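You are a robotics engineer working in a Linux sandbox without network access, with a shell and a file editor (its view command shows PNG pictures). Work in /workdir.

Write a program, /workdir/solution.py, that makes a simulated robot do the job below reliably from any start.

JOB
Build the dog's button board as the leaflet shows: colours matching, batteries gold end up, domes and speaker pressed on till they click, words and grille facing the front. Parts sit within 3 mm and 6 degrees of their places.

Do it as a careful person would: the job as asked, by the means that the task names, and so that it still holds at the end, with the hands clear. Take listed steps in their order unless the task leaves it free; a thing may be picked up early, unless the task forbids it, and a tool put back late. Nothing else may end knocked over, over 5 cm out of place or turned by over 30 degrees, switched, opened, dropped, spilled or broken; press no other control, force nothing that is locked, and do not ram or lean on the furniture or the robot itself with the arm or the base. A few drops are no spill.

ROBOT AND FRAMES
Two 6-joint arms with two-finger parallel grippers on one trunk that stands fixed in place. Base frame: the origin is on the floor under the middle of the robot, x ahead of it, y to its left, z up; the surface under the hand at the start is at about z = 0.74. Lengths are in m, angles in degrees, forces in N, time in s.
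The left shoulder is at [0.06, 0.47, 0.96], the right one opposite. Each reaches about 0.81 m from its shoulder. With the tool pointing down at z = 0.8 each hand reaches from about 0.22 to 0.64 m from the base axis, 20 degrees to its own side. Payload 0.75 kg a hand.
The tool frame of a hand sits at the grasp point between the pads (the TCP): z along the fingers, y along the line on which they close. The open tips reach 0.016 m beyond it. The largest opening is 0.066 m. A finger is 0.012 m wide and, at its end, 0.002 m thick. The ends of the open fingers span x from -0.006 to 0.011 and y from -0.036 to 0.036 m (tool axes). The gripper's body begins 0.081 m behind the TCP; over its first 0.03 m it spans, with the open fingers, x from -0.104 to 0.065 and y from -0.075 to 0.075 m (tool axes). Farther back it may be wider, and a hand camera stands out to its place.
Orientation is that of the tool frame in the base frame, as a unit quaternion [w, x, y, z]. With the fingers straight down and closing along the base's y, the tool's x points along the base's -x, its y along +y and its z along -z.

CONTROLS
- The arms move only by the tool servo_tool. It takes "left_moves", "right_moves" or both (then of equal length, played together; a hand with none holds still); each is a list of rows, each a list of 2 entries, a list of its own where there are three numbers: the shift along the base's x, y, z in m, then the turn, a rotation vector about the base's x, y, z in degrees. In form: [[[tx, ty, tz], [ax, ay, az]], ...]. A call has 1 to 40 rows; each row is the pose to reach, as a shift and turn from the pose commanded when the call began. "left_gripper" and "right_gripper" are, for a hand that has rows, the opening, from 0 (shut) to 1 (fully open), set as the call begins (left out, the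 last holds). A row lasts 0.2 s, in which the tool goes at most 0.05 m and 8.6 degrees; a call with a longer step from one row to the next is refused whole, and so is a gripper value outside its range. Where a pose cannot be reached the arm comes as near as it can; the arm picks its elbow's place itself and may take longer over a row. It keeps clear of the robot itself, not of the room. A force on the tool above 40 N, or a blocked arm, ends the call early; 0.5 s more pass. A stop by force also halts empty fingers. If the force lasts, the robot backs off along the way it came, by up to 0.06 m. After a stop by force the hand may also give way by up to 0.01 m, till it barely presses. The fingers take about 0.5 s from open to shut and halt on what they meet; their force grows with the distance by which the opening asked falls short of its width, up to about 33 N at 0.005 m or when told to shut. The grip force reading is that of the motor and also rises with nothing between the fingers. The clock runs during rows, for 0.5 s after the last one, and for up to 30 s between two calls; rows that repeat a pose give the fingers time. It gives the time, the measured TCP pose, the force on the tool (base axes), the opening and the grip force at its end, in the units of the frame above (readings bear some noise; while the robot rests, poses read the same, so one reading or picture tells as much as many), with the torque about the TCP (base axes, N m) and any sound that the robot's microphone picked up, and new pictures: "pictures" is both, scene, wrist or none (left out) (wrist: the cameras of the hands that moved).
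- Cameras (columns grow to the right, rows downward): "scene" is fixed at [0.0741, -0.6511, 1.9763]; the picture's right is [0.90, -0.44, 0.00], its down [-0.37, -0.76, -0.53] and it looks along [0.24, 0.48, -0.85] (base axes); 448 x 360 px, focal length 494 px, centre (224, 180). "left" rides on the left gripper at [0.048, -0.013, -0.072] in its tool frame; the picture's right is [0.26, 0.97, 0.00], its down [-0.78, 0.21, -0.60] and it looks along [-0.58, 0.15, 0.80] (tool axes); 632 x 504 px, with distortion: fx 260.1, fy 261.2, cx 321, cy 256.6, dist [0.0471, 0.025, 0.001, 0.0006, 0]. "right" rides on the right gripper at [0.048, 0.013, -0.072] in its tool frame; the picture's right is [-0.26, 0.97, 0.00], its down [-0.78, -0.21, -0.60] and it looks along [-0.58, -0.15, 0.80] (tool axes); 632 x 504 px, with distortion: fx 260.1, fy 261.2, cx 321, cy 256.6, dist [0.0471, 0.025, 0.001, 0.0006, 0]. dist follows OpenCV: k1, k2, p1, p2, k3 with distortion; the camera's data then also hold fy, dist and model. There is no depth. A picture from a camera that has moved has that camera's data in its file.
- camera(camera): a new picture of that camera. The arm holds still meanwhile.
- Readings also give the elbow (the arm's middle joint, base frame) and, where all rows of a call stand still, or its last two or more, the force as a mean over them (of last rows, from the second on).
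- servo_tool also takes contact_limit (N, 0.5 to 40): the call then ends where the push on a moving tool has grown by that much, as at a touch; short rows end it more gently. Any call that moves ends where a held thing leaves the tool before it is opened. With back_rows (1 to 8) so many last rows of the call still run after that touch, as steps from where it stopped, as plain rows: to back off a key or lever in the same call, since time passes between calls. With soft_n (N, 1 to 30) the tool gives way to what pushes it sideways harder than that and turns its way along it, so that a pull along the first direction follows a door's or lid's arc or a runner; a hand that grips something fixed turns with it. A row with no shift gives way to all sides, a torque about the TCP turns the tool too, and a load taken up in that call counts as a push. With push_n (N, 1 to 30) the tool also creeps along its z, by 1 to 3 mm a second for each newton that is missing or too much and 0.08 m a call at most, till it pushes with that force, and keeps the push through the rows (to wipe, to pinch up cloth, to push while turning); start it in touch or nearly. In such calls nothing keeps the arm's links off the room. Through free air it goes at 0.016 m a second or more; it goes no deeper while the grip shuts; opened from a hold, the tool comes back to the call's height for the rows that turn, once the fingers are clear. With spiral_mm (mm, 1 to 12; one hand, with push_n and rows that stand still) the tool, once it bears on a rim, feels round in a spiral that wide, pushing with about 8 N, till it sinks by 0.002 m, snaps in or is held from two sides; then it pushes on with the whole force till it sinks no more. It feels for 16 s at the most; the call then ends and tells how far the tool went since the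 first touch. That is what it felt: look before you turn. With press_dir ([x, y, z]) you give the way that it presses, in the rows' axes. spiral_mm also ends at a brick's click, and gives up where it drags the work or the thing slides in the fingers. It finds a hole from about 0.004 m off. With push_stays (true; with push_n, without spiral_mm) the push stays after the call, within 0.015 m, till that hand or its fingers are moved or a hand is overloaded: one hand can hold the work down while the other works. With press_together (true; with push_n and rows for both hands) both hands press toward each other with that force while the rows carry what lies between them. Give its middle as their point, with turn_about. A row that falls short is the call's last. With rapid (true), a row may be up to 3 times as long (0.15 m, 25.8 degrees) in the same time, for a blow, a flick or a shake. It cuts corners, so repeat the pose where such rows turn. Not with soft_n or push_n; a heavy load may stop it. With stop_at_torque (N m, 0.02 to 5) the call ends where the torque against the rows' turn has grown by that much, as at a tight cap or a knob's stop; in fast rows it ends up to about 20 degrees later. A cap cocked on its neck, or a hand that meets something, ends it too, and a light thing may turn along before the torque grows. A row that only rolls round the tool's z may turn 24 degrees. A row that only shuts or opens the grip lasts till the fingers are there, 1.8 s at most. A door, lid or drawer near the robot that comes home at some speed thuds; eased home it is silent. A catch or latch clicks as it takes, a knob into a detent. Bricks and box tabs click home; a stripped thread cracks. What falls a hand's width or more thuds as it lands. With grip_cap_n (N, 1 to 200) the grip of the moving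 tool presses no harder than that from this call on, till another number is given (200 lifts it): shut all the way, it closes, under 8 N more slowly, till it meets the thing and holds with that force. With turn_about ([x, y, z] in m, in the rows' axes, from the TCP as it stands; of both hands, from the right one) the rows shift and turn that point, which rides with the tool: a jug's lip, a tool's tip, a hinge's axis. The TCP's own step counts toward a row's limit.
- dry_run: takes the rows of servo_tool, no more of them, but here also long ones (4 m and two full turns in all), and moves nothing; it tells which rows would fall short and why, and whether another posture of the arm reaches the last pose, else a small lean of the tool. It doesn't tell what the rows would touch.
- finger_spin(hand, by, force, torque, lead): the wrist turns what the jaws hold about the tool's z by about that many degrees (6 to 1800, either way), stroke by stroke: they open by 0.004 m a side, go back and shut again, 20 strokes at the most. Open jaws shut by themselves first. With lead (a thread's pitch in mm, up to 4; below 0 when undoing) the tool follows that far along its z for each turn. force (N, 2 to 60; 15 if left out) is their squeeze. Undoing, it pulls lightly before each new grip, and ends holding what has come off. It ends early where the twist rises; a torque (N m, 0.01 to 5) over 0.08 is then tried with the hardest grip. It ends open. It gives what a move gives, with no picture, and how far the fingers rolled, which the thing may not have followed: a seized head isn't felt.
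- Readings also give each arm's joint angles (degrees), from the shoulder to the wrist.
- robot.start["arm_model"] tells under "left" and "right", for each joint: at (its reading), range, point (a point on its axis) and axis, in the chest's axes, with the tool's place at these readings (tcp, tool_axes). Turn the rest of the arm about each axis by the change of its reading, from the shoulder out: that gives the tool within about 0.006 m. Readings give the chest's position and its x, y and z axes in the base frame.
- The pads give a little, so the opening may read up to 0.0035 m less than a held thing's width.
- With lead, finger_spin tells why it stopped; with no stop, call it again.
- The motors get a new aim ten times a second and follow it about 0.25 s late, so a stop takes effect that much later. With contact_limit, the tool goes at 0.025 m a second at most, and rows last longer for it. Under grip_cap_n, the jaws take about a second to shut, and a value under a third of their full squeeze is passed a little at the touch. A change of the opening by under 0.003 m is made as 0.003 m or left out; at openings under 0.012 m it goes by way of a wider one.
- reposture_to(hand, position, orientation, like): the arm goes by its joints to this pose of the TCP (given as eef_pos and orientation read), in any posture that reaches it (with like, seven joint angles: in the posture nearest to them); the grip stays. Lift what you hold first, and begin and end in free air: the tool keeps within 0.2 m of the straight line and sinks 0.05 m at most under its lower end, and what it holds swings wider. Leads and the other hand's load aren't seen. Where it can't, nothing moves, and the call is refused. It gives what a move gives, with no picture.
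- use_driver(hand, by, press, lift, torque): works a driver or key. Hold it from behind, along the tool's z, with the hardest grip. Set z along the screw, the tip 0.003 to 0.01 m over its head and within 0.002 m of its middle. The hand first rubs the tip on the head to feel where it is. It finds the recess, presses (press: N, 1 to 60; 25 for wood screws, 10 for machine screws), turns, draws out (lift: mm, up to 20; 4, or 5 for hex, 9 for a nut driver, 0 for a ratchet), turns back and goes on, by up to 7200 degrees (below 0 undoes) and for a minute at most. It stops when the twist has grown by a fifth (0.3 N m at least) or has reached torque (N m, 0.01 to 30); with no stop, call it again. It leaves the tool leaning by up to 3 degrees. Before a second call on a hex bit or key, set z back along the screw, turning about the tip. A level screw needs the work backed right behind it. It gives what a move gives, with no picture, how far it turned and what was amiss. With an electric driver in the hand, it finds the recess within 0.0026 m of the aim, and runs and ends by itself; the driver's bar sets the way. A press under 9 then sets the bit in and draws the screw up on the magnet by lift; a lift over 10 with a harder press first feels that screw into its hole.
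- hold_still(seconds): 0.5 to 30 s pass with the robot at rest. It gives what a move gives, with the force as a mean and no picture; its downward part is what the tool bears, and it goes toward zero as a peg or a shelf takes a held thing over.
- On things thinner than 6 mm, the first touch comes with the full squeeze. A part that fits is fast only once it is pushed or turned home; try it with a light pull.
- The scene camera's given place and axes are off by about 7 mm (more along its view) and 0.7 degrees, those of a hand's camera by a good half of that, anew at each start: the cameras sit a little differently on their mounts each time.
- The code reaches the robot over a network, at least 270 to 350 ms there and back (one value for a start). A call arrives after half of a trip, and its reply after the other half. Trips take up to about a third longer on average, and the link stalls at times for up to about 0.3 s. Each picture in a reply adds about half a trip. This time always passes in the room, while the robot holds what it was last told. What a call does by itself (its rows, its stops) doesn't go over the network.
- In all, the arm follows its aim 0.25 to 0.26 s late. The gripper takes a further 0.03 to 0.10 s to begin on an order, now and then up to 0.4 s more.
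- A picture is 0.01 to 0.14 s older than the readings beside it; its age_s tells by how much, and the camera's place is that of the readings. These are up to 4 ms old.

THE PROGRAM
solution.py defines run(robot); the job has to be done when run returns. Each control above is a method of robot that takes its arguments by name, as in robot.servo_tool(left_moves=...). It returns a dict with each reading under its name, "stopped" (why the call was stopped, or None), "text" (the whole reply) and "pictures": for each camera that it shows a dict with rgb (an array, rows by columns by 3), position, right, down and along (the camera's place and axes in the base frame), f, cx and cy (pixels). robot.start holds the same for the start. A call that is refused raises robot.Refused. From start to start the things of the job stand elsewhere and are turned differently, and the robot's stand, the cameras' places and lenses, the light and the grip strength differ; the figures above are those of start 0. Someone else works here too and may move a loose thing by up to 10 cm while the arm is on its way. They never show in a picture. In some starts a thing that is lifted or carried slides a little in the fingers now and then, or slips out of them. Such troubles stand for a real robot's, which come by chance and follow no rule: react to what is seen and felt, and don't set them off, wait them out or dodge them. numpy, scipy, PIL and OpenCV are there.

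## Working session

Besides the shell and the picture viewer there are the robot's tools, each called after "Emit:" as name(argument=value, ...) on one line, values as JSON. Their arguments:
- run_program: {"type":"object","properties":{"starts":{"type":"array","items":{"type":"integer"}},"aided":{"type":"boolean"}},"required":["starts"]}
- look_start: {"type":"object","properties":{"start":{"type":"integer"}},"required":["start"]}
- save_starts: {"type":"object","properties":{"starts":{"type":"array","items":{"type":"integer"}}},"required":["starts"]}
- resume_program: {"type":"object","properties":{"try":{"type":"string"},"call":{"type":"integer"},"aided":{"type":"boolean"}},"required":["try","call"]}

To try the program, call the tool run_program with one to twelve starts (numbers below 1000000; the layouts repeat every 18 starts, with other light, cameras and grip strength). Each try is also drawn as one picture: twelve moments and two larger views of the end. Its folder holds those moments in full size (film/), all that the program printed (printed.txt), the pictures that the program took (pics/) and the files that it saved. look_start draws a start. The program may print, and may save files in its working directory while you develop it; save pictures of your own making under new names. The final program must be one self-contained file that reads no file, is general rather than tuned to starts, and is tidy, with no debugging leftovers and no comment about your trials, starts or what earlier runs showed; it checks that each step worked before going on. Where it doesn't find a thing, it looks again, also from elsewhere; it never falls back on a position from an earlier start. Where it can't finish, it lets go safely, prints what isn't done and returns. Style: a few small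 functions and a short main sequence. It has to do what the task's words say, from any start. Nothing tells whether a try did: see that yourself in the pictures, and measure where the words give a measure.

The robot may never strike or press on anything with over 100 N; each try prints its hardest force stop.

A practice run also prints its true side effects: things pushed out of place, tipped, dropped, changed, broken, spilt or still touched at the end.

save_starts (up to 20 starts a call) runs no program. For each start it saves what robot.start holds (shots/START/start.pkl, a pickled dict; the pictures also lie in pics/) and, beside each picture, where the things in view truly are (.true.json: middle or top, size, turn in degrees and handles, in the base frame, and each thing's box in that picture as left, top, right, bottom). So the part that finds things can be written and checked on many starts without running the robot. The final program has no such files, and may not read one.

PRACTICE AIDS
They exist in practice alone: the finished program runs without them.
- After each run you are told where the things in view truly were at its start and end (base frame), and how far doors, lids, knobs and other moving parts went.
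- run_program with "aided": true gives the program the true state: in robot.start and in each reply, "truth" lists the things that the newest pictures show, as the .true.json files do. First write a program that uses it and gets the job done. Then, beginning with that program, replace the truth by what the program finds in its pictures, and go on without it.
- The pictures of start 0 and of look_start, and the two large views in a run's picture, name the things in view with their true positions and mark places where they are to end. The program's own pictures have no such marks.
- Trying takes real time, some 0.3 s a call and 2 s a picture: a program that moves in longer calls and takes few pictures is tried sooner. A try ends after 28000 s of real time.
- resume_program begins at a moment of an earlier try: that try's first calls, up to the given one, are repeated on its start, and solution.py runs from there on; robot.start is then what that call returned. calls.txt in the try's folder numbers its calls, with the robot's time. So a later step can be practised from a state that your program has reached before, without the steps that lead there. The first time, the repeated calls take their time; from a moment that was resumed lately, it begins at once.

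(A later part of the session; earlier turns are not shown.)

View /workdir/tmp/a.png

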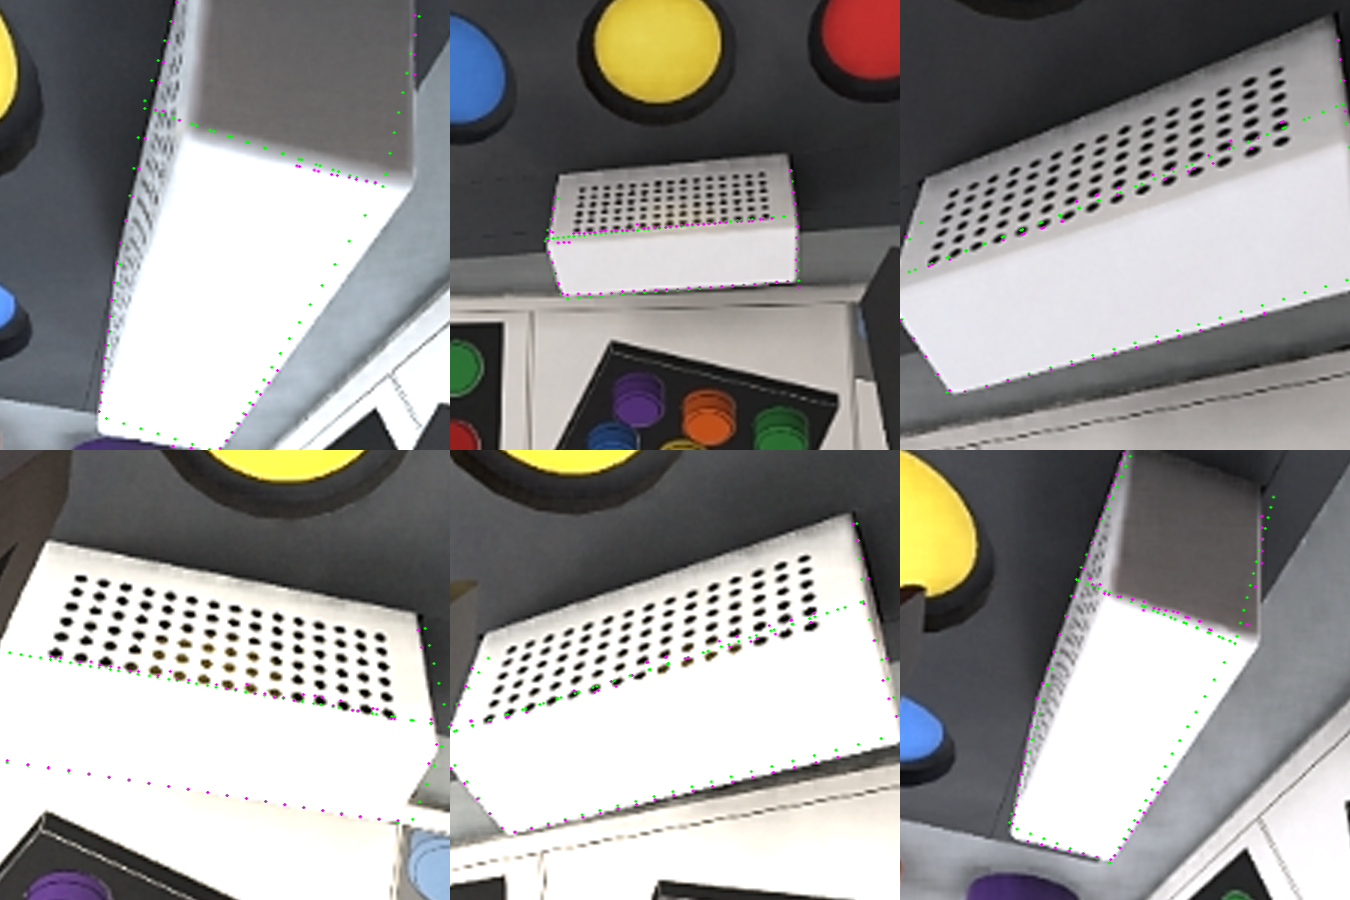

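```bash
cd /workdir; ls; wc -l src/*; cat build.sh; cat tmp/ed.py
```

```text
__pycache__
build.sh
pics
runs
shots
solution.py
src
start0
tmp
  102 src/a_geom.py
  215 src/b_arm.py
  140 src/c_vision.py
   50 src/d_board.py
   81 src/dev_log.py
  277 src/e_things.py
  137 src/f_plan.py
  134 src/g_moves.py
  207 src/h_bench.py
  336 src/i_job.py
   34 src/x1.py
   30 src/x2.py
   63 src/x3.py
   20 src/x4.py
   18 src/x5.py
   35 src/x6.py
   19 src/x7.py
 1898 total
#!/bin/bash
# ./build.sh            -> the plain program;   ./build.sh a b ... -> with src/a.py src/b.py appended
cd /workdir; cat src/[a-i]_*.py > solution.py
for f in "$@"; do cat src/$f.py >> solution.py; done
python3 -m py_compile solution.py
def sub(path, old, new):
    s=open(path).read(); assert s.count(old)==1,(path,old[:50],s.count(old)); open(path,'w').write(s.replace(old,new))
def between(path, a, b, new):
    s=open(path).read(); i=s.index(a); j=s.index(b,i) if b else len(s); open(path,'w').write(s[:i]+new+s[j:])
A,B,C,D,E,F,G,H,I=['src/%s.py'%n for n in 'a_geom b_arm c_vision d_board e_things f_plan g_moves h_bench i_job'.split()];DEV='src/dev_log.py'
```

```bash
cd /workdir; cat src/a_geom.py src/b_arm.py src/c_vision.py
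```

```text
"""Build the dog's button board: six bases, six batteries, six domes, then the speaker.

Lengths are in mm, angles in degrees, and poses are 4x4 matrices in the robot's base frame.
"""
from contextlib import suppress
from copy import copy
from dataclasses import dataclass, replace
from itertools import chain, combinations, product, repeat

import cv2
import numpy as np
from numpy.linalg import inv, norm
from scipy.optimize import least_squares
from scipy.spatial.transform import Rotation


class Trouble(Exception):
    """A step could not be done."""


class Lost(Trouble):
    """A part is not where it should be."""


# ---------------------------------------------------------------- geometry

X, Y, Z = range(3)


def shift(x=0.0, y=0.0, z=0.0):
    offset = np.stack(np.broadcast_arrays(x, y, z), -1)
    pose = np.tile(np.eye(4), offset.shape[:-1] + (1, 1))
    pose[..., :3, 3] = offset
    return pose


def turn(axis, degrees):
    angle = np.radians(degrees)
    i, j = (axis + 1) % 3, (axis + 2) % 3
    pose = np.tile(np.eye(4), np.shape(angle) + (1, 1))
    pose[..., i, i] = pose[..., j, j] = np.cos(angle)
    pose[..., j, i], pose[..., i, j] = np.sin(angle), -np.sin(angle)
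    return pose


def nudge(v):
    """The pose made of a shift v[:3] and a rotation vector v[3:]."""
    pose = np.eye(4)
    pose[:3, :3], pose[:3, 3] = cv2.Rodrigues(np.radians(v[3:]))[0], v[:3]
    return pose


def gap(start, end):
    """Shift and rotation vector, in base axes, that take one pose to another."""
    rotation = Rotation.from_matrix(end[:3, :3] @ start[:3, :3].T)
    return np.r_[end[:3, 3] - start[:3, 3], rotation.as_rotvec(degrees=True)]


def moved(pose, v):
    """The pose shifted by v[:3] and turned about its own origin by v[3:], in base axes."""
    return shift(*pose[:3, 3]) @ nudge(v) @ shift(*-pose[:3, 3]) @ pose


def apply(pose, points):
    return points @ np.swapaxes(pose[..., :3, :3], -1, -2) + pose[..., None, :3, 3]


def bearing(v):
    return np.degrees(np.arctan2(v[..., 1], v[..., 0]))


def wrap(degrees):
    return (degrees + 180) % 360 - 180


def downward(azimuth, tilt, roll=0.0):
    """Fingers down, their tips leaning by tilt towards the azimuth."""
    return turn(Z, azimuth) @ turn(Y, -tilt) @ turn(X, roll) @ turn(Y, 180)


def rings(*radius_height):
    a = np.linspace(0, 2 * np.pi, 48, endpoint=False)
    return np.vstack([np.c_[r * np.cos(a), r * np.sin(a), np.full(48, z)] for r, z in radius_height])


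def block(xs, ys, zs, step):
    axes = [np.linspace(a, b, 1 + int(np.ceil(abs(b - a) / step))) for a, b in (xs, ys, zs)]
    return np.array(list(product(*axes)))


def solve(misses, spread):
    """The correction, expected within spread, that best explains misses of about 1 and outliers."""
    spread = np.asarray(spread, float)
    free = np.diag(spread)[:, spread > 0]

    def cost(u):
        miss = misses(free @ u)
        return np.r_[np.sign(miss) * np.sqrt(np.log1p(miss ** 2)), u]

    return free @ least_squares(cost, np.zeros(free.shape[1]), method="lm", ftol=1e-4).x


# ---------------------------------------------------------------- the arms

UPPER_ARM, FOREARM, HAND, REACH = (60.0, 0.0, 300.0), 300.0, 199.7, 598.5
LOWEST, HIGHEST = np.array([[-173, -102, 22, -173, 4, -173], [173, 69, 173, 173, 124, 173]])
SPARE = np.array([3, 3, 10, 8, 8, 13])              # what a planned pose leaves of a joint's range
PLAY = np.array([0.12, 1.0, 0.3, 0.1, 0.15, 0.1])   # a joint rests this far short of its command
SAG = 0.0025                                        # the shoulder sinks this much per mm of reach
STIFFNESS = np.array([43, 265, 227, 30, 100, 10])   # N m per radian
OPEN, HOVER = 66.0, 45.0


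class Arm:
    """One arm. Its joint angles q are as read; `errors` turns them into true poses."""

    def __init__(self, robot, side):
        self.robot, self.side = robot, side
        self.shoulder = np.array([60.0, 470.0 if side == "left" else -470.0, 960.0])
        self.mounts = []                # the camera's pose on the hand, as each picture gives it
        self.errors = np.zeros(18)      # six each for the joints, the camera's mount and the stand
        self.clicks = 0
        self.read(robot.start)
        self.command, self.leads = self.forward(self.q), np.zeros(6)

    def forward(self, q):
        q = np.moveaxis(q, -1, 0)
        return (shift(*self.shoulder) @ turn(Z, q[0]) @ turn(Y, q[1]) @ shift(*UPPER_ARM)
                @ turn(Y, q[2]) @ shift(z=FOREARM) @ turn(Z, q[3]) @ turn(Y, q[4])
                @ turn(Z, q[5]) @ shift(z=HAND))

    def inverse(self, pose):
        wrist = pose[..., :3, 3] - HAND * pose[..., :3, 2] - self.shoulder
        upper, crank = norm(UPPER_ARM), np.arctan2(UPPER_ARM[0], UPPER_ARM[2])
        cosine = ((wrist ** 2).sum(-1) - upper ** 2 - FOREARM ** 2) / (2 * upper * FOREARM)
        bend = np.arccos(np.clip(cosine, -1, 1))
        lean = np.arctan2(norm(wrist[..., :2], axis=-1), wrist[..., 2]) - crank
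        lean = lean - np.arctan2(FOREARM * np.sin(bend), upper + FOREARM * np.cos(bend))
        waist, shoulder, elbow = bearing(wrist), np.degrees(lean), np.degrees(bend + crank)
        m = turn(Y, -shoulder - elbow) @ turn(Z, -waist) @ pose
        return np.stack([waist, shoulder, elbow, bearing(m[..., :2, 2]),
                         np.degrees(np.arccos(np.clip(m[..., 2, 2], -1, 1))),
                         bearing(m[..., 2, :2] * [-1, 1])], -1)

    def joints(self, pose, spare=0):
        """Joint readings at which the tool truly has this pose; NaN where it is out of reach."""
        q = self.inverse(inv(self.stand(self.errors)) @ pose) - self.errors[:6]
        return np.where(((q > LOWEST + spare) & (q < HIGHEST - spare)).all(-1, keepdims=True), q, np.nan)

    def reach(self, pose):
        q = self.joints(pose)
        if np.isnan(q).any():
            raise Trouble("a place is out of reach")
        return q

    def stand(self, errors):
        return moved(shift(*self.shoulder), errors[12:]) @ shift(*-self.shoulder)

    def tool(self, q=None, errors=None):
        """The tool's true pose, by default as it is now."""
        errors = self.errors if errors is None else errors
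        return self.stand(errors) @ self.forward((self.q if q is None else q) + errors[:6])

    def lens(self):
        """The camera's true pose in the tool frame."""
        return moved(nudge(np.mean(self.mounts, 0)), self.errors[6:12])

    def heading(self, point):
        return bearing(point[..., :2] - self.shoulder[:2])

    def wrist(self, pose):
        """The wrist's x, y and z from the shoulder."""
        return np.moveaxis(pose[..., :3, 3] - HAND * pose[..., :3, 2] - self.shoulder - self.errors[12:15], -1, 0)

    def raised(self, pose, height, back=0.0):
        """The pose higher up, drawn towards the shoulder by back and as far as the reach demands."""
        x, y, z = self.wrist(pose)
        reach = np.maximum(norm([x, y, z], axis=0), REACH)
        limit = np.sqrt(np.maximum(reach ** 2 - (z + height) ** 2, 0))
        inward = np.minimum(np.hypot(x, y) - back, limit) / np.hypot(x, y) - 1
        return shift(x * inward, y * inward, height) @ pose

    def over(self, pose, height):
        """The pose higher up, on a slope along which neither shoulder nor elbow has to turn back."""
        (x, y, z), forearm = self.wrist(pose), np.radians(self.inverse(pose)[1:3].sum())
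        slope = np.clip(0.6 * z / np.hypot(x, y) + 0.4 / np.tan(forearm), -0.2, 0.2)
        return self.raised(pose, height, slope * max(height, 0))

    def read(self, reply):
        side = self.side
        pose = shift(*1000 * np.array(reply[side + "_eef_pos"]))
        pose[:3, :3] = Rotation.from_quat(np.roll(reply[side + "_orientation"], -1)).as_matrix()
        self.q, self.reply = self.inverse(pose), reply
        self.opening = 1000 * reply[side + "_opening"]
        self.force = np.array(reply[side + "_force"])
        self.clicks += any(sound in str(reply.get("heard")) for sound in ("snap", "click"))

    def call(self, control, **arguments):
        try:
            self.read(getattr(self.robot, control)(**arguments))
        except self.robot.Refused as reason:
            raise Trouble(f"a move was refused: {reason}") from reason

    def send(self, poses, opening=None, **options):
        """Command these poses in turn. Returns why the call was stopped, or None."""
        rows = []
        for pose in poses:
            last = rows[-1] if rows else self.command
            step = gap(last, pose)
            count = 1 + int(max(norm(step[:3]) / 46, norm(step[3:]) / 8))
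            rows += [moved(last, step * (k + 1) / count) for k in range(count)]
        if opening is not None:
            options[self.side + "_gripper"] = min(opening / OPEN, 1.0)
        for first in range(0, len(rows), 40):
            batch = rows[first:first + 40]
            steps = [gap(self.command, pose) for pose in batch]
            options[self.side + "_moves"] = [[list(s[:3] / 1000), list(s[3:])] for s in steps]
            self.call("servo_tool", **options)
            if stopped := self.reply["stopped"]:
                self.relax()
                return stopped
            self.command = batch[-1]
        return None

    def aim(self, q, last=None):
        """The command that brings the joints to q, coming from last, in spite of their sag and play."""
        if last is not None:
            self.leads = np.clip(self.leads + (q - last) / 0.15, -1, 1)
        sag = SAG * norm(self.forward(q)[:2, 3] - self.shoulder[:2]) * np.eye(6)[1]
        return self.forward(q + PLAY * self.leads - sag)

    def path(self, start, end, step=30.0):
        """Poses from start to end, with the wrist on a straight line."""
        ends = []
        for pose in (start, end):
            wrist = pose[:3, 3] - HAND * pose[:3, 2]
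            upright = turn(Z, -self.heading(wrist)) @ pose @ turn(Y, 180)
            angles = Rotation.from_matrix(upright[:3, :3]).as_euler("ZYX", degrees=True)
            ends.append(np.r_[wrist, angles[0] + self.heading(wrist), -angles[1], angles[2]])
        change = ends[1] - ends[0]
        count = 1 + int(max(norm(gap(start, end)[:3]), 5 * norm(change[3:])) / step)
        v = np.linspace(ends[0], ends[1], count + 1)[1:].T
        return shift(*v[:3]) @ downward(*v[3:]) @ shift(z=HAND)

    def move(self, *stops, step=30.0, **options):
        """Go through true tool poses."""
        self.reach(stops[-1])
        path = self.joints(np.concatenate([self.path(a, b, step) for a, b in zip((self.tool(),) + stops, stops)]))
        path = path[~np.isnan(path[:, 0])]
        stopped = self.send(map(self.aim, path, [self.q, *path]), **options)
        if stopped or norm((self.tool() - stops[-1])[:3, 3]) > 30:
            self.relax()
            raise Trouble(stopped or "an arm was held back")

    def step(self, command):
        """Go a short way by the joints. That is steadier than the servo, and makes the command known."""
        quaternion = np.roll(Rotation.from_matrix(command[:3, :3]).as_quat(), 1)
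        self.call("reposture_to", hand=self.side, position=list(command[:3, 3] / 1000),
                  orientation=list(quaternion), like=list(self.reply[self.side + "_joint angles"]))
        self.command = command

    def relax(self):
        """Stop pressing on anything."""
        self.step(self.aim(self.q))

    def creep(self, poses):
        for pose in poses:
            self.step(self.aim(self.reach(pose), self.q))

    def descend(self, goal, depth=0.0):
        """Step down the slope to a pose, then straight on by depth. Returns False if blocked.

        The wrist, which has little play, makes up for the sideways miss of each step.
        """
        self.leads = np.clip((self.reach(goal) - self.reach(self.over(goal, 4))) / 0.06, -1, 1)
        level = (self.tool() - goal)[Z, 3]
        height, trim = min(level - 2, 30), np.zeros(3)
        for gain in chain([0.5, 0.7], repeat(0.45)):
            height -= np.clip(level + depth, 2.5, 4)
            wrist = self.over(goal, height) @ shift(z=-HAND)
            swing = np.degrees(np.cross([0, 0, 1], trim) / (HAND * goal[Z, Z]))
            self.step(self.aim(self.reach(moved(wrist, np.r_[0, 0, 0, swing]) @ shift(z=HAND))))
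            level = (self.tool() - goal)[Z, 3]
            if level < 1 - depth or level > height + 7:
                return level < 1 - depth
            trim += gain * (level > 0) * (self.over(goal, level) - self.tool())[:3, 3]

    def slide(self, x, y):
        """Shift the tool a little on its level, while the shoulder and the elbow rest."""
        light = np.eye(6)[[0, 3, 4, 5]]
        effects = np.transpose([gap(self.tool(), self.tool(self.q + joint)) for joint in light])
        weights = np.array([1, 1, 1, 0.3, 0.3, 3])
        change = np.linalg.lstsq(effects * weights[:, None], [x, y, 0, 0, 0, 0], rcond=None)[0] @ light
        self.step(self.forward(self.inverse(self.command) + change + PLAY * np.sign(change) * light.sum(0)))

    def push(self, forces):
        """Bear straight down with each force in turn until there is a click, then ease off."""
        start, clicks = self.q, self.clicks
        levers = (self.forward(start + np.eye(6) / 100) - self.forward(start))[:, Z, 3] * 100
        bend = -np.degrees(np.degrees(levers / 1000) / STIFFNESS)       # of the joints, per newton
        for newtons in forces:
            if self.send([self.aim(start + newtons * bend, self.q)] * 3) or self.clicks > clicks:
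                break
        self.relax()

    def feel(self, **options):
        """Go straight down till the tool bears on something, then ease off."""
        self.send([self.command] * 10, push_n=10, press_dir=[0, 0, -1], **options)
        self.relax()

    def rest(self, rows=1, **options):
        """Stand still, with the command drawn back into the joints' play so that they don't creep."""
        q = self.inverse(self.command) - PLAY * self.leads * 0.6
        self.leads = self.leads * 0.4
        return self.send([self.forward(q)] * rows, **options)


# ---------------------------------------------------------------- pictures

HUES = {"red": (357, 13), "orange": (22, 11), "yellow": (51, 13), "green": (135, 35),
        "blue": (214, 19), "purple": (272, 27), "gold": (37, 14)}       # middle, half width
COLOURS = list(HUES)[:6]
NEAR = 110.0        # closer than this, a part's rounded edges are wider than a pixel


def fingers(opening):
    """Points of the two fingers in the tool frame."""
    sections = [(16, -3, 8, 3), (8, -6, 11, 5), (0, -9, 13, 8), (-10, -13, 16, 13),
                (-20, -18, 19, 18), (-32, -24, 22, 24), (-45, -30, 25, 28), (-60, -30, 25, 42)]
    finger = np.vstack([block((back, front), (opening / 2, opening / 2 + thick), (z, z), 14)
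                        for z, back, front, thick in sections])
    return finger, finger * [1, -1, 1]


def tint(rgb, colour):
    """How strongly pixels show a colour."""
    if colour == "white":
        return rgb.min(-1)
    hue, saturation, value = np.moveaxis(cv2.cvtColor(rgb, cv2.COLOR_RGB2HSV), -1, 0)
    middle, width = HUES[colour]
    return saturation * value * np.clip((width + 2 - abs(wrap(hue - middle))) / 4, 0, 1)


class Shot:
    """A picture from a hand camera, scaled so that the grey of the room reads 1."""

    def __init__(self, arm):
        arm.rest(4, pictures="wrist")
        picture = arm.reply["pictures"][arm.side]
        read = shift(*1000 * np.array(picture["position"]))
        read[:3, :3] = np.array([picture["right"], picture["down"], picture["along"]]).T
        self.arm, self.q, self.mount = arm, arm.q, inv(arm.forward(arm.q)) @ read
        arm.mounts.append(gap(np.eye(4), self.mount))
        self.focal = np.array([picture["f"], picture["fy"]])
        self.centre = np.array([picture["cx"], picture["cy"]])
        self.distortion = np.array(picture["dist"], float)
        self.rgb = picture["rgb"].astype(np.float32)
        self.pose, self.patches = self.placed(arm.errors), {}
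        self.clear = np.zeros(self.rgb.shape[:2], np.uint8)
        self.clear[4:-4, 4:-4] = 1
        for finger in fingers(arm.opening + 2):
            self.blank(self.clear, apply(arm.tool(), finger))
        pixels = self.rgb[self.clear > 0][::7]
        grey = pixels[np.ptp(pixels, axis=1) < 0.2 * pixels.max(1)]
        self.rgb /= np.median(grey, axis=0)

    def placed(self, errors):
        """The camera's true pose, given the arm's errors."""
        return self.arm.tool(self.q, errors) @ moved(self.mount, errors[6:12])

    def project(self, points, pose=None):
        pose = self.pose if pose is None else pose
        local = (points - pose[:3, 3]) @ pose[:3, :3]
        xy = local[..., :2] / np.maximum(local[..., 2:], 1.0)
        k1, k2, p1, p2, _ = self.distortion
        r2 = np.minimum((xy ** 2).sum(-1, keepdims=True), 4.0)
        near = np.clip(xy, -2, 2)
        return self.centre + self.focal * (
            xy * (1 + k1 * r2 + k2 * r2 ** 2) + 2 * near * (near @ [[p2], [p1]]) + r2 * [p2, p1])

    def rays(self, pixels):
        matrix = np.diag([*self.focal, 1.0])
        matrix[:2, 2] = self.centre
        xy = cv2.undistortPoints(np.reshape(pixels, (-1, 1, 2)).astype(float), matrix, self.distortion)
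        return np.c_[xy[:, 0], np.ones(len(xy))] @ self.pose[:3, :3].T

    def ground(self, pixels, z):
        """Where the pixels' rays meet the level z."""
        rays, eye = self.rays(pixels), self.pose[:3, 3]
        return eye + rays * (z - eye[2]) / np.minimum(rays[:, 2:], -1e-3)

    def sample(self, pixels, image=None):
        pixels = pixels.astype(np.float32)
        return cv2.remap(self.rgb if image is None else image, pixels[..., 0], pixels[..., 1],
                         cv2.INTER_LINEAR)

    def blank(self, mask, points):
        """Clear the silhouette of a convex body in a mask."""
        ahead = points[(points - self.pose[:3, 3]) @ self.pose[:3, 2] > 5]
        if len(ahead):
            cv2.fillConvexPoly(mask, cv2.convexHull(self.project(ahead).astype(np.int32)), 0)

    def without(self, points):
        """The same picture with a convex body left out."""
        shot = copy(self)
        shot.clear = self.clear.copy()
        self.blank(shot.clear, points)
        return shot

    def sees(self, points):
        return self.sample(self.project(points)[None], self.clear)[0] > 0

    def blobs(self, colour, z):
        """Middle, width, length and bearing, on the level z, of each patch of a colour or hole in it."""
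        if colour not in self.patches:
            least = 1.35 if colour == "white" else 0.3 * self.rgb.max(-1) + 0.06
            mask = self.clear * (tint(self.rgb, colour) > least)
            self.patches[colour] = cv2.findContours(mask, cv2.RETR_LIST, cv2.CHAIN_APPROX_SIMPLE)[0]
        for contour in self.patches[colour]:
            if cv2.contourArea(contour) > 20:
                middle, (a, b), angle = cv2.minAreaRect(self.ground(contour, z)[:, :2].astype(np.float32))
                yield np.array([*middle, z]), min(a, b), max(a, b), angle + 90 * (b > a)

    def outline(self, points):
        """Points spaced round the silhouette of a convex body, and their outward normals."""
        pixels = self.project(points)
        hull = cv2.convexHull(pixels.astype(np.float32), returnPoints=False)[:, 0]
        hull = np.r_[hull, hull[0]]
        length = np.r_[0, np.cumsum(norm(np.diff(pixels[hull], axis=0), axis=1))]
        along = np.linspace(0, length[-1], 56, endpoint=False)
        here, ahead = (np.column_stack([np.interp(along + d, length, c) for c in points[hull].T])
                       for d in (0.1, 0.6))
        tangents = self.project(ahead) - self.project(here)
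        return here, tangents[:, ::-1] * [1, -1] / (norm(tangents, axis=1, keepdims=True) + 1e-9)

    def edges(self, points, normals, colour, reach):
        """Look along the normals for where a colour ends, in longer steps at points close by.

        Returns the points, their normals in steps per pixel, the edges' pixels, and which were found.
        """
        steps = np.arange(-reach - 2, reach + 2.1, 0.5)
        zoom = np.maximum(NEAR / norm(points - self.pose[:3, 3], axis=1, keepdims=True), 1)
        pixels, normals = self.project(points), normals * zoom
        lines = pixels[:, None] + steps[:, None] * normals[:, None]
        sideways = normals[:, None, ::-1] * [1, -1]
        level = tint(sum(self.sample(lines + k * sideways) for k in (-1, 0, 1)) / 3, colour)
        drop = level[:, 2:-6] - level[:, 6:-2]
        ends = level[:, 8:] < 0.5 * level[:, :-8]
        if colour == "white":       # its faces may be lighter or darker than what is next to them
            drop, ends = abs(drop), np.maximum(level[:, 8:], level[:, :-8]) > 0.7
        best = np.clip((drop * ends).argmax(1), 1, drop.shape[1] - 2)
        before, peak, after = (drop[np.arange(len(best)), best + k] for k in (-1, 0, 1))
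        offset = steps[4 + best] + 0.25 * (after - before) / np.maximum(2 * peak - before - after, 1e-6)
        found = (peak > 0.05) & (peak >= before) & (peak >= after) & ends[np.arange(len(best)), best]
        return points, normals / zoom ** 2, pixels + offset[:, None] * normals, found
```

```bash
cd /workdir; cat src/d_board.py src/e_things.py
```

```text
# ---------------------------------------------------------------- the board

TABLE, BOARD_TOP, SOCKET_FLOOR = 740.0, 758.0, 751.0
SOCKETS = np.array([[x, y, SOCKET_FLOOR - TABLE] for x in (18.0, -60.0) for y in (78.0, 0.0, -78.0)])
DISC = rings((22.1, 0))
BOARD = block((-105, 105), (-125, 125), (0, BOARD_TOP - TABLE), 125)
LEAFLET = apply(turn(Y, 32), block((0, 0), (-200, 200), (0, 290), 20))


def discs(shot):
    """Colour and middle of each patch that is sized like a socket's disc and has a dark rim."""
    found = []
    for colour in COLOURS:
        for middle, narrow, wide, _ in shot.blobs(colour, SOCKET_FLOOR):
            rim = shot.sample(shot.project(middle + rings((33, 7)))[None])[0]
            if 32 < narrow and wide < 54 and np.mean(rim.max(1) < 0.75) > 0.8:
                found.append((colour, middle))
    return found


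def spot_board(shot):
    """The board's pose and its sockets' colours, if the picture shows all six."""
    found = discs(shot)
    middles = np.array([middle for _, middle in found])
    for right, left in product(middles, repeat=2):
        yaw = wrap(bearing(left - right) - 90)
        if abs(norm(left - right) - 156) > 20 or abs(yaw) > 45:
            continue
        board = shift(*(left + right) / 2) @ turn(Z, yaw) @ shift(*-SOCKETS[1])
        distance = norm(apply(board, SOCKETS)[:, None] - middles, axis=2)
        colours = [found[k][0] for k in distance.argmin(1)]
        if distance.min(1).max() < 16 and len(set(colours)) == 6:
            return board, dict(zip(colours, SOCKETS))
    return None


def disc_pixel(shot, colour, middle):
    """The exact pixel of a disc's middle, or None if too little of its edge shows."""
    for reach in (5, 2):
        points, normals, pixels, found = shot.edges(*shot.outline(middle + DISC), colour, reach)
        sight = shot.pose[:3, 3] - points
        at_rim = points + sight * (BOARD_TOP - SOCKET_FLOOR) / sight[:, 2:] - middle
        found &= (norm(at_rim[:, :2], axis=1) < 26.5) & shot.sees(points)
        if found.sum() < 34:
            return None
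        middle = middle + solve(
            lambda v: ((shot.project(points + v) - pixels) * normals).sum(1)[found] / 0.4, [5, 5, 0])
    return shot.project(middle)


# ---------------------------------------------------------------- the parts

# Each part has its origin in the middle of its foot, z up its axis and x towards its back.
SOLIDS = {"base": rings((27, 0), (27, 16), (22.3, 21)),
          "battery": rings((7.75, 0), (7.75, 27)),
          "dome": rings((27, 0), (27, 18), (23, 22)),
          "speaker": block((-14, 14), (-45, 45), (0, 46), 14)}
BASE_BODY, COLLAR = rings((26.85, 0.5), (26.85, 15.5)), rings((22.3, 16), (22.3, 20.5))
GOLD_CAP, NUB = rings((7.6, 18), (7.6, 26)), rings((3.0, 27))
RADIUS = {"base": 25, "battery": 8, "dome": 25, "speaker": 17}
UPRIGHT, LYING, ON_END = np.eye(4), turn(Y, -90), turn(X, 90)
SPEAKER_TOPS = [(UPRIGHT, 46, (28, 90)), (LYING, 28, (46, 90)), (ON_END, 90, (28, 46))]
WORDS = dict(zip(COLOURS, ("WALK", "TREAT", "PLAY", "YARD", "WATER", "BED")))


@dataclass(eq=False)
class Thing:
    kind: str
    colour: str
    pose: np.ndarray
    known: bool = False         # its word or grille has been seen
    fitted: bool = False        # it is home in its place on the board

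    def __str__(self):
        return f"{self.colour} {self.kind}"

    @property
    def solid(self):
        return apply(self.pose, SOLIDS[self.kind])

    @property
    def middle(self):
        return apply(self.pose, SOLIDS[self.kind][:, 2].max() * np.array([0, 0, 0.5]))[0]

    @property
    def upright(self):
        return self.pose[2, 2] > 0.9

    @property
    def perched(self):
        return self.solid[:, 2].min() > SOCKET_FLOOR - 2

    @property
    def freedom(self):
        """How far a guess at its pose may be off; a battery may stand on the tray."""
        standing = self.kind != "speaker" and self.upright
        height, lean = (5, 6) if self.perched else (3 * (standing and self.kind == "battery"), 0)
        return np.array([6, 6, height, lean, lean, 10 * (not standing)])

    def overlaps(self, other):
        near = norm((self.middle - other.middle)[:2]) < sum(RADIUS[t.kind] for t in (self, other)) - 1
        return near and (self.kind == other.kind or not (self.perched and other.fitted))

    def traces(self, shot, pose):
        """The edges that it should show at a pose: points, normals, and the colour that ends there."""
        eye = apply(inv(pose), shot.pose[:3, 3])[0]
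        if self.kind == "dome":
            points, normals = shot.outline(apply(pose, SOLIDS["dome"]))
            own = apply(inv(pose), points)[:, 2] > (2 if self.fitted else -1)
            yield points[own], normals[own], self.colour
        elif self.kind == "base":
            body = np.maximum(BASE_BODY, [-99, -99, BOARD_TOP - SOCKET_FLOOR]) if self.fitted else BASE_BODY
            (outer, out), (inner, into) = shot.outline(apply(pose, body)), shot.outline(apply(pose, COLLAR))
            between = shot.project(outer)[:, None] - shot.project(inner)
            beyond, within = (between * into).sum(2).max(1) > 2.5, (between * out[:, None]).sum(2).min(0) > 2.5
            yield outer[beyond], out[beyond], self.colour
            yield inner[within], -into[within], self.colour
        elif self.kind == "battery":
            points, normals = shot.outline(apply(pose, GOLD_CAP))
            own = apply(inv(pose), points)
            shown = (own[:, 2] > 19) | (own[:, :2] @ eye[:2] > -norm(eye))
            yield points[shown], normals[shown], "gold"
            from_above = eye[2] > 0.5 * norm(eye)
            if from_above:
                points, normals = shot.outline(apply(pose, NUB))
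                yield points[::2], -normals[::2], "gold"
            if not self.fitted and (self.perched or not from_above):
                points, normals = shot.outline(apply(pose, SOLIDS["battery"]))
                bare = apply(inv(pose), points)[:, 2] < 16
                yield points[bare], normals[bare], "white"
        else:
            box = SOLIDS["speaker"]
            for axis in (X, Y, Z):
                side = np.clip(eye[axis], box[:, axis].min(), box[:, axis].max())
                if abs(eye[axis] - side) > 0.2 * norm(eye):
                    points, normals = shot.outline(apply(pose, box[box[:, axis] == side]))
                    high = points[:, 2] > apply(pose, box)[:, 2].min() + 12 * (self.fitted or not self.perched)
                    yield points[high], normals[high], "white"


def fit(thing, shots, spread, reach=6):
    """Move a thing's pose onto the edges in the pictures. Returns the share of them met in each."""
    start, shares = thing.pose, []
    for reach in (reach, 3, 2):
        seen, pose = [], thing.pose
        for shot in shots:
            parts = [shot.edges(*trace, reach) for trace in thing.traces(shot, pose) if len(trace[0])]
            if not parts:
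                continue
            points, normals, pixels, found = map(np.concatenate, zip(*parts))
            visible = shot.sees(points)
            if visible.sum() > min(len(points) / 2, 40):
                keep = found & visible
                seen.append((shot, apply(inv(pose), points[keep]), normals[keep], pixels[keep], visible.sum()))
        if sum(len(entry[1]) for entry in seen) < max(12, 0.3 * sum(entry[-1] for entry in seen)):
            return np.zeros(len(seen))

        def misses(pose):
            return [((shot.project(apply(pose, points)) - pixels) * normals).sum(1)
                    for shot, points, normals, pixels, _ in seen]

        thing.pose = moved(start, solve(lambda v: np.concatenate(misses(moved(start, v))) / (reach / 3), spread))
        shares = [(abs(miss) < 1.2).sum() / entry[-1] for miss, entry in zip(misses(thing.pose), seen)]
    return np.array(shares)


def nearest(shots, thing):
    """The closest pictures that have a thing's place in view."""
    showing = [shot for shot in shots if shot.sees(thing.middle[None])[0]]
    return sorted(showing, key=lambda shot: norm(shot.pose[:3, 3] - thing.middle))[:9]


def colours_at(shots, points):
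    """The colours of a set of points in each picture that shows them all."""
    return [shot.sample(shot.project(points)[None])[0] for shot in shots if shot.sees(points).all()]


def lying_battery(shots, cap):
    """Guesses at a battery that lies with its gold end here, the brightest body first."""
    guesses = [shift(*cap) @ turn(Z, yaw) @ LYING @ shift(z=-22) for yaw in range(0, 360, 20)]
    body = block((7, 7), (-3, 3), (3, 15), 3)
    whiteness = [np.sum([np.percentile(seen.min(1), 20) for seen in colours_at(shots, apply(pose, body))])
                 for pose in guesses]
    return [Thing("battery", "gold", guesses[k]) for k in np.argsort(whiteness)[:-4:-1]]


def resting(kind, way, x, y, yaw=0.0):
    """The pose of a part that rests on the table in this way, with its middle over x, y."""
    points = apply(way, SOLIDS[kind])
    return shift(x, y, TABLE) @ turn(Z, yaw) @ shift(*-points[:, :2].mean(0), -points[:, 2].min()) @ way


def guesses(shots, floor):
    """Parts resting at the level of floor that the patches of colour in the pictures might be."""
    for shot, colour in product(shots, COLOURS):
        for middle, narrow, wide, _ in shot.blobs(colour, floor + 11):
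            if 36 < narrow < 66 and 46 < wide < 85:
                yield from (Thing(kind, colour, shift(*middle[:2], floor)) for kind in ("dome", "base"))
    for shot, (way, height, size) in product(shots, SPEAKER_TOPS):
        for middle, *sides, yaw in shot.blobs("white", floor + height):
            if (abs(np.subtract(sides, size) - 6) < 10).all():
                yield Thing("speaker", "white", shift(z=floor - TABLE) @ resting("speaker", way, *middle[:2], yaw + 90))
    for shot in shots:
        for middle, narrow, wide, _ in shot.blobs("gold", floor + 25):
            if 5 < narrow < 20 and wide < 26:
                yield Thing("battery", "gold", shift(*middle[:2], floor))
    for shot in shots:
        for middle, narrow, wide, _ in shot.blobs("gold", floor + 9):
            if 5 < narrow < 18 and 11 < wide < 24:
                yield from lying_battery(shots, middle - [0, 0, 1.3])


def top_matches(thing, shots):
    """Whether the top is as it should be: a dome's has its colour, a base's has not."""
    tops = colours_at(shots, apply(thing.pose, rings((17, 21))))
    coloured = [np.mean(tint(top[None], thing.colour) > 0.25 * top.max(1)) > 0.6 for top in tops]
    return thing.kind not in ("base", "dome") or (3 * sum(coloured) > len(tops)) == (thing.kind == "dome")


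def wanted(thing, things):
    """Whether a thing could be one of the kit's parts that are not yet among the things."""
    alike = sum(str(other) == str(thing) for other in things)
    return alike < (6 if thing.kind == "battery" else 1) and not any(map(thing.overlaps, things))


def detect(shots, candidates, known):
    """The known things, and those of the candidates that at least two pictures agree on."""
    found, sure = [], list(known)
    for thing in candidates:
        if wanted(thing, known) and not any(map(thing.overlaps, sure)):
            near = nearest(shots, thing)
            shares = fit(thing, near, thing.freedom)
            if (shares > 0.55).sum() >= max(2, len(shares) / 2) and top_matches(thing, near):
                found.append((shares.sum() / (len(shares) + 1), thing))
                sure += [thing] * bool(found[-1][0] > 0.62)
    things = list(known)
    for _, thing in sorted(found, key=lambda entry: -entry[0]):
        things += [thing] * wanted(thing, things)
    return things


def lettering(word):
    """A rough picture of a word, cut to its letters."""
    ink = cv2.putText(np.zeros((100, 400), np.uint8), word, (20, 75), cv2.FONT_HERSHEY_SIMPLEX, 2, 255, 9)
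    x, y, width, height = cv2.boundingRect(ink)
    return ink[y:y + height, x:x + width].astype(np.float32)


def read_word(dome, shots):
    """Turn a dome's pose to suit the word on its top. Returns whether that could be read."""
    face = block((22, -22), (22, -22), (22, 22), 0.4)
    inside, inks = norm(face[:, :2], axis=1) < 21.5, []
    for shot in shots:
        eye = apply(inv(dome.pose), shot.pose[:3, 3])[0] - [0, 0, 22]
        if eye[2] > 0.35 * norm(eye) and shot.sees(apply(dome.pose, rings((19, 22)))).all():
            rgb = shot.sample(shot.project(apply(dome.pose, face))[None])[0]
            inks.append(norm(rgb - np.median(rgb[inside], axis=0), axis=1) * inside * eye[2] / (eye @ eye))
    if not inks:
        return False
    ink = np.sum(inks, axis=0).reshape(111, 111).astype(np.float32)
    ink = np.clip(3 * ink / np.percentile(ink, 97) - 1, 0, 1)

    def turned(angle):
        return cv2.warpAffine(ink, cv2.getRotationMatrix2D((55, 55), -float(angle), 1), ink.shape)

    angle = max(np.arange(-90, 90, 0.5), key=lambda a: (np.diff(turned(a).sum(1)) ** 2).sum())
    level = turned(angle)
    rows = level.sum(1) > 0.25 * level.sum(1).max()
    word = level[rows][:, slice(*np.flatnonzero(level[rows].sum(0) > 2)[[0, -1]])]
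    pattern = cv2.resize(lettering(WORDS[dome.colour]), word.shape[::-1], interpolation=cv2.INTER_AREA)
    ahead, reverse = (np.corrcoef(cv2.GaussianBlur(w, (0, 0), 1.5).ravel(), pattern.ravel())[0, 1]
                      for w in (word, word[::-1, ::-1].copy()))
    if max(ahead, reverse) < 0.3:
        return False
    dome.pose = dome.pose @ turn(Z, angle + 180 * (reverse > ahead))
    return True


def read_grille(speaker, shots):
    """Turn the speaker's pose to suit the grille, high on its front. Returns whether that was seen."""
    flips = shift(z=23) @ np.array([UPRIGHT, turn(X, 180), turn(Y, 180), turn(Z, 180)]) @ shift(z=-23)
    face = block((-14, -14), (-32, 32), (6, 40), 0.5)
    for shot, pose in product(shots, speaker.pose @ flips):
        eye = apply(inv(pose), shot.pose[:3, 3])[0] - [-14, 0, 23]
        if -eye[0] > 0.3 * norm(eye) and shot.sees(apply(pose, face)).mean() > 0.9:
            light = shot.sample(shot.project(apply(pose, face))[None])[0].mean(1).reshape(129, 69)
            ripple = abs(light / cv2.blur(light, (1, 19)) - 1)
            low, middle, high = (np.median(ripple[:, k:k + 14].mean(1)) for k in (0, 27, 54))
            if min(middle, high) > max(0.03, 2 * low):
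                speaker.pose = pose
                return True
    return False


def landmarks(shot, board, things, window):
    """Numbers and pixels of the sockets' discs, then of the things, that a picture shows well."""
    for colour, middle in discs(shot):
        if norm(middle - apply(board.pose, board.sockets[colour])[0]) < window:
            pixel = disc_pixel(shot, colour, middle)
            if pixel is not None:
                yield list(board.sockets).index(colour), pixel
    for number, thing in enumerate(things, len(SOCKETS)):
        thing = replace(thing)
        if shot.sees(thing.solid).all() and fit(thing, [shot], (6, 6, 0, 0, 0, 0)).sum() > 0.85:
            yield number, shot.project(thing.middle)


def calibrate(arms, shots, board, things, window):
    """Find the arms' errors and the board's pose that make all the pictures agree."""
    seen = [(shot, list(landmarks(shot, board, things, window))) for shot in shots]
    seen = [(shot, *map(np.array, zip(*marks))) for shot, marks in seen if marks]
    middles = np.reshape([thing.middle for thing in things], (-1, 3))

    def misses(v):
        errors = dict(zip(arms, (v[6:24], v[24:42])))
        points = np.vstack([apply(moved(board.pose, v[:6]), SOCKETS),
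                            middles + v[42:].reshape(-1, 3)])
        return np.concatenate([shot.project(points[numbers], shot.placed(errors[shot.arm])) - pixels
                               for shot, numbers, pixels in seen]).ravel() * 12 / window

    arm_spread = [0.7, 0.5, 0.4, 2.5, 2, 3] + [4, 4, 4, 0.3, 0.3, 0.3] + [2, 2, 2, 0.3, 0.3, 0]
    v = solve(misses, [20, 20, 0.3, 0, 0, 5] + 2 * arm_spread + len(things) * [10, 10, 0])
    board.pose, arms[0].errors, arms[1].errors = moved(board.pose, v[:6]), v[6:24], v[24:42]
    for shot in shots:
        shot.pose = shot.placed(shot.arm.errors)
```

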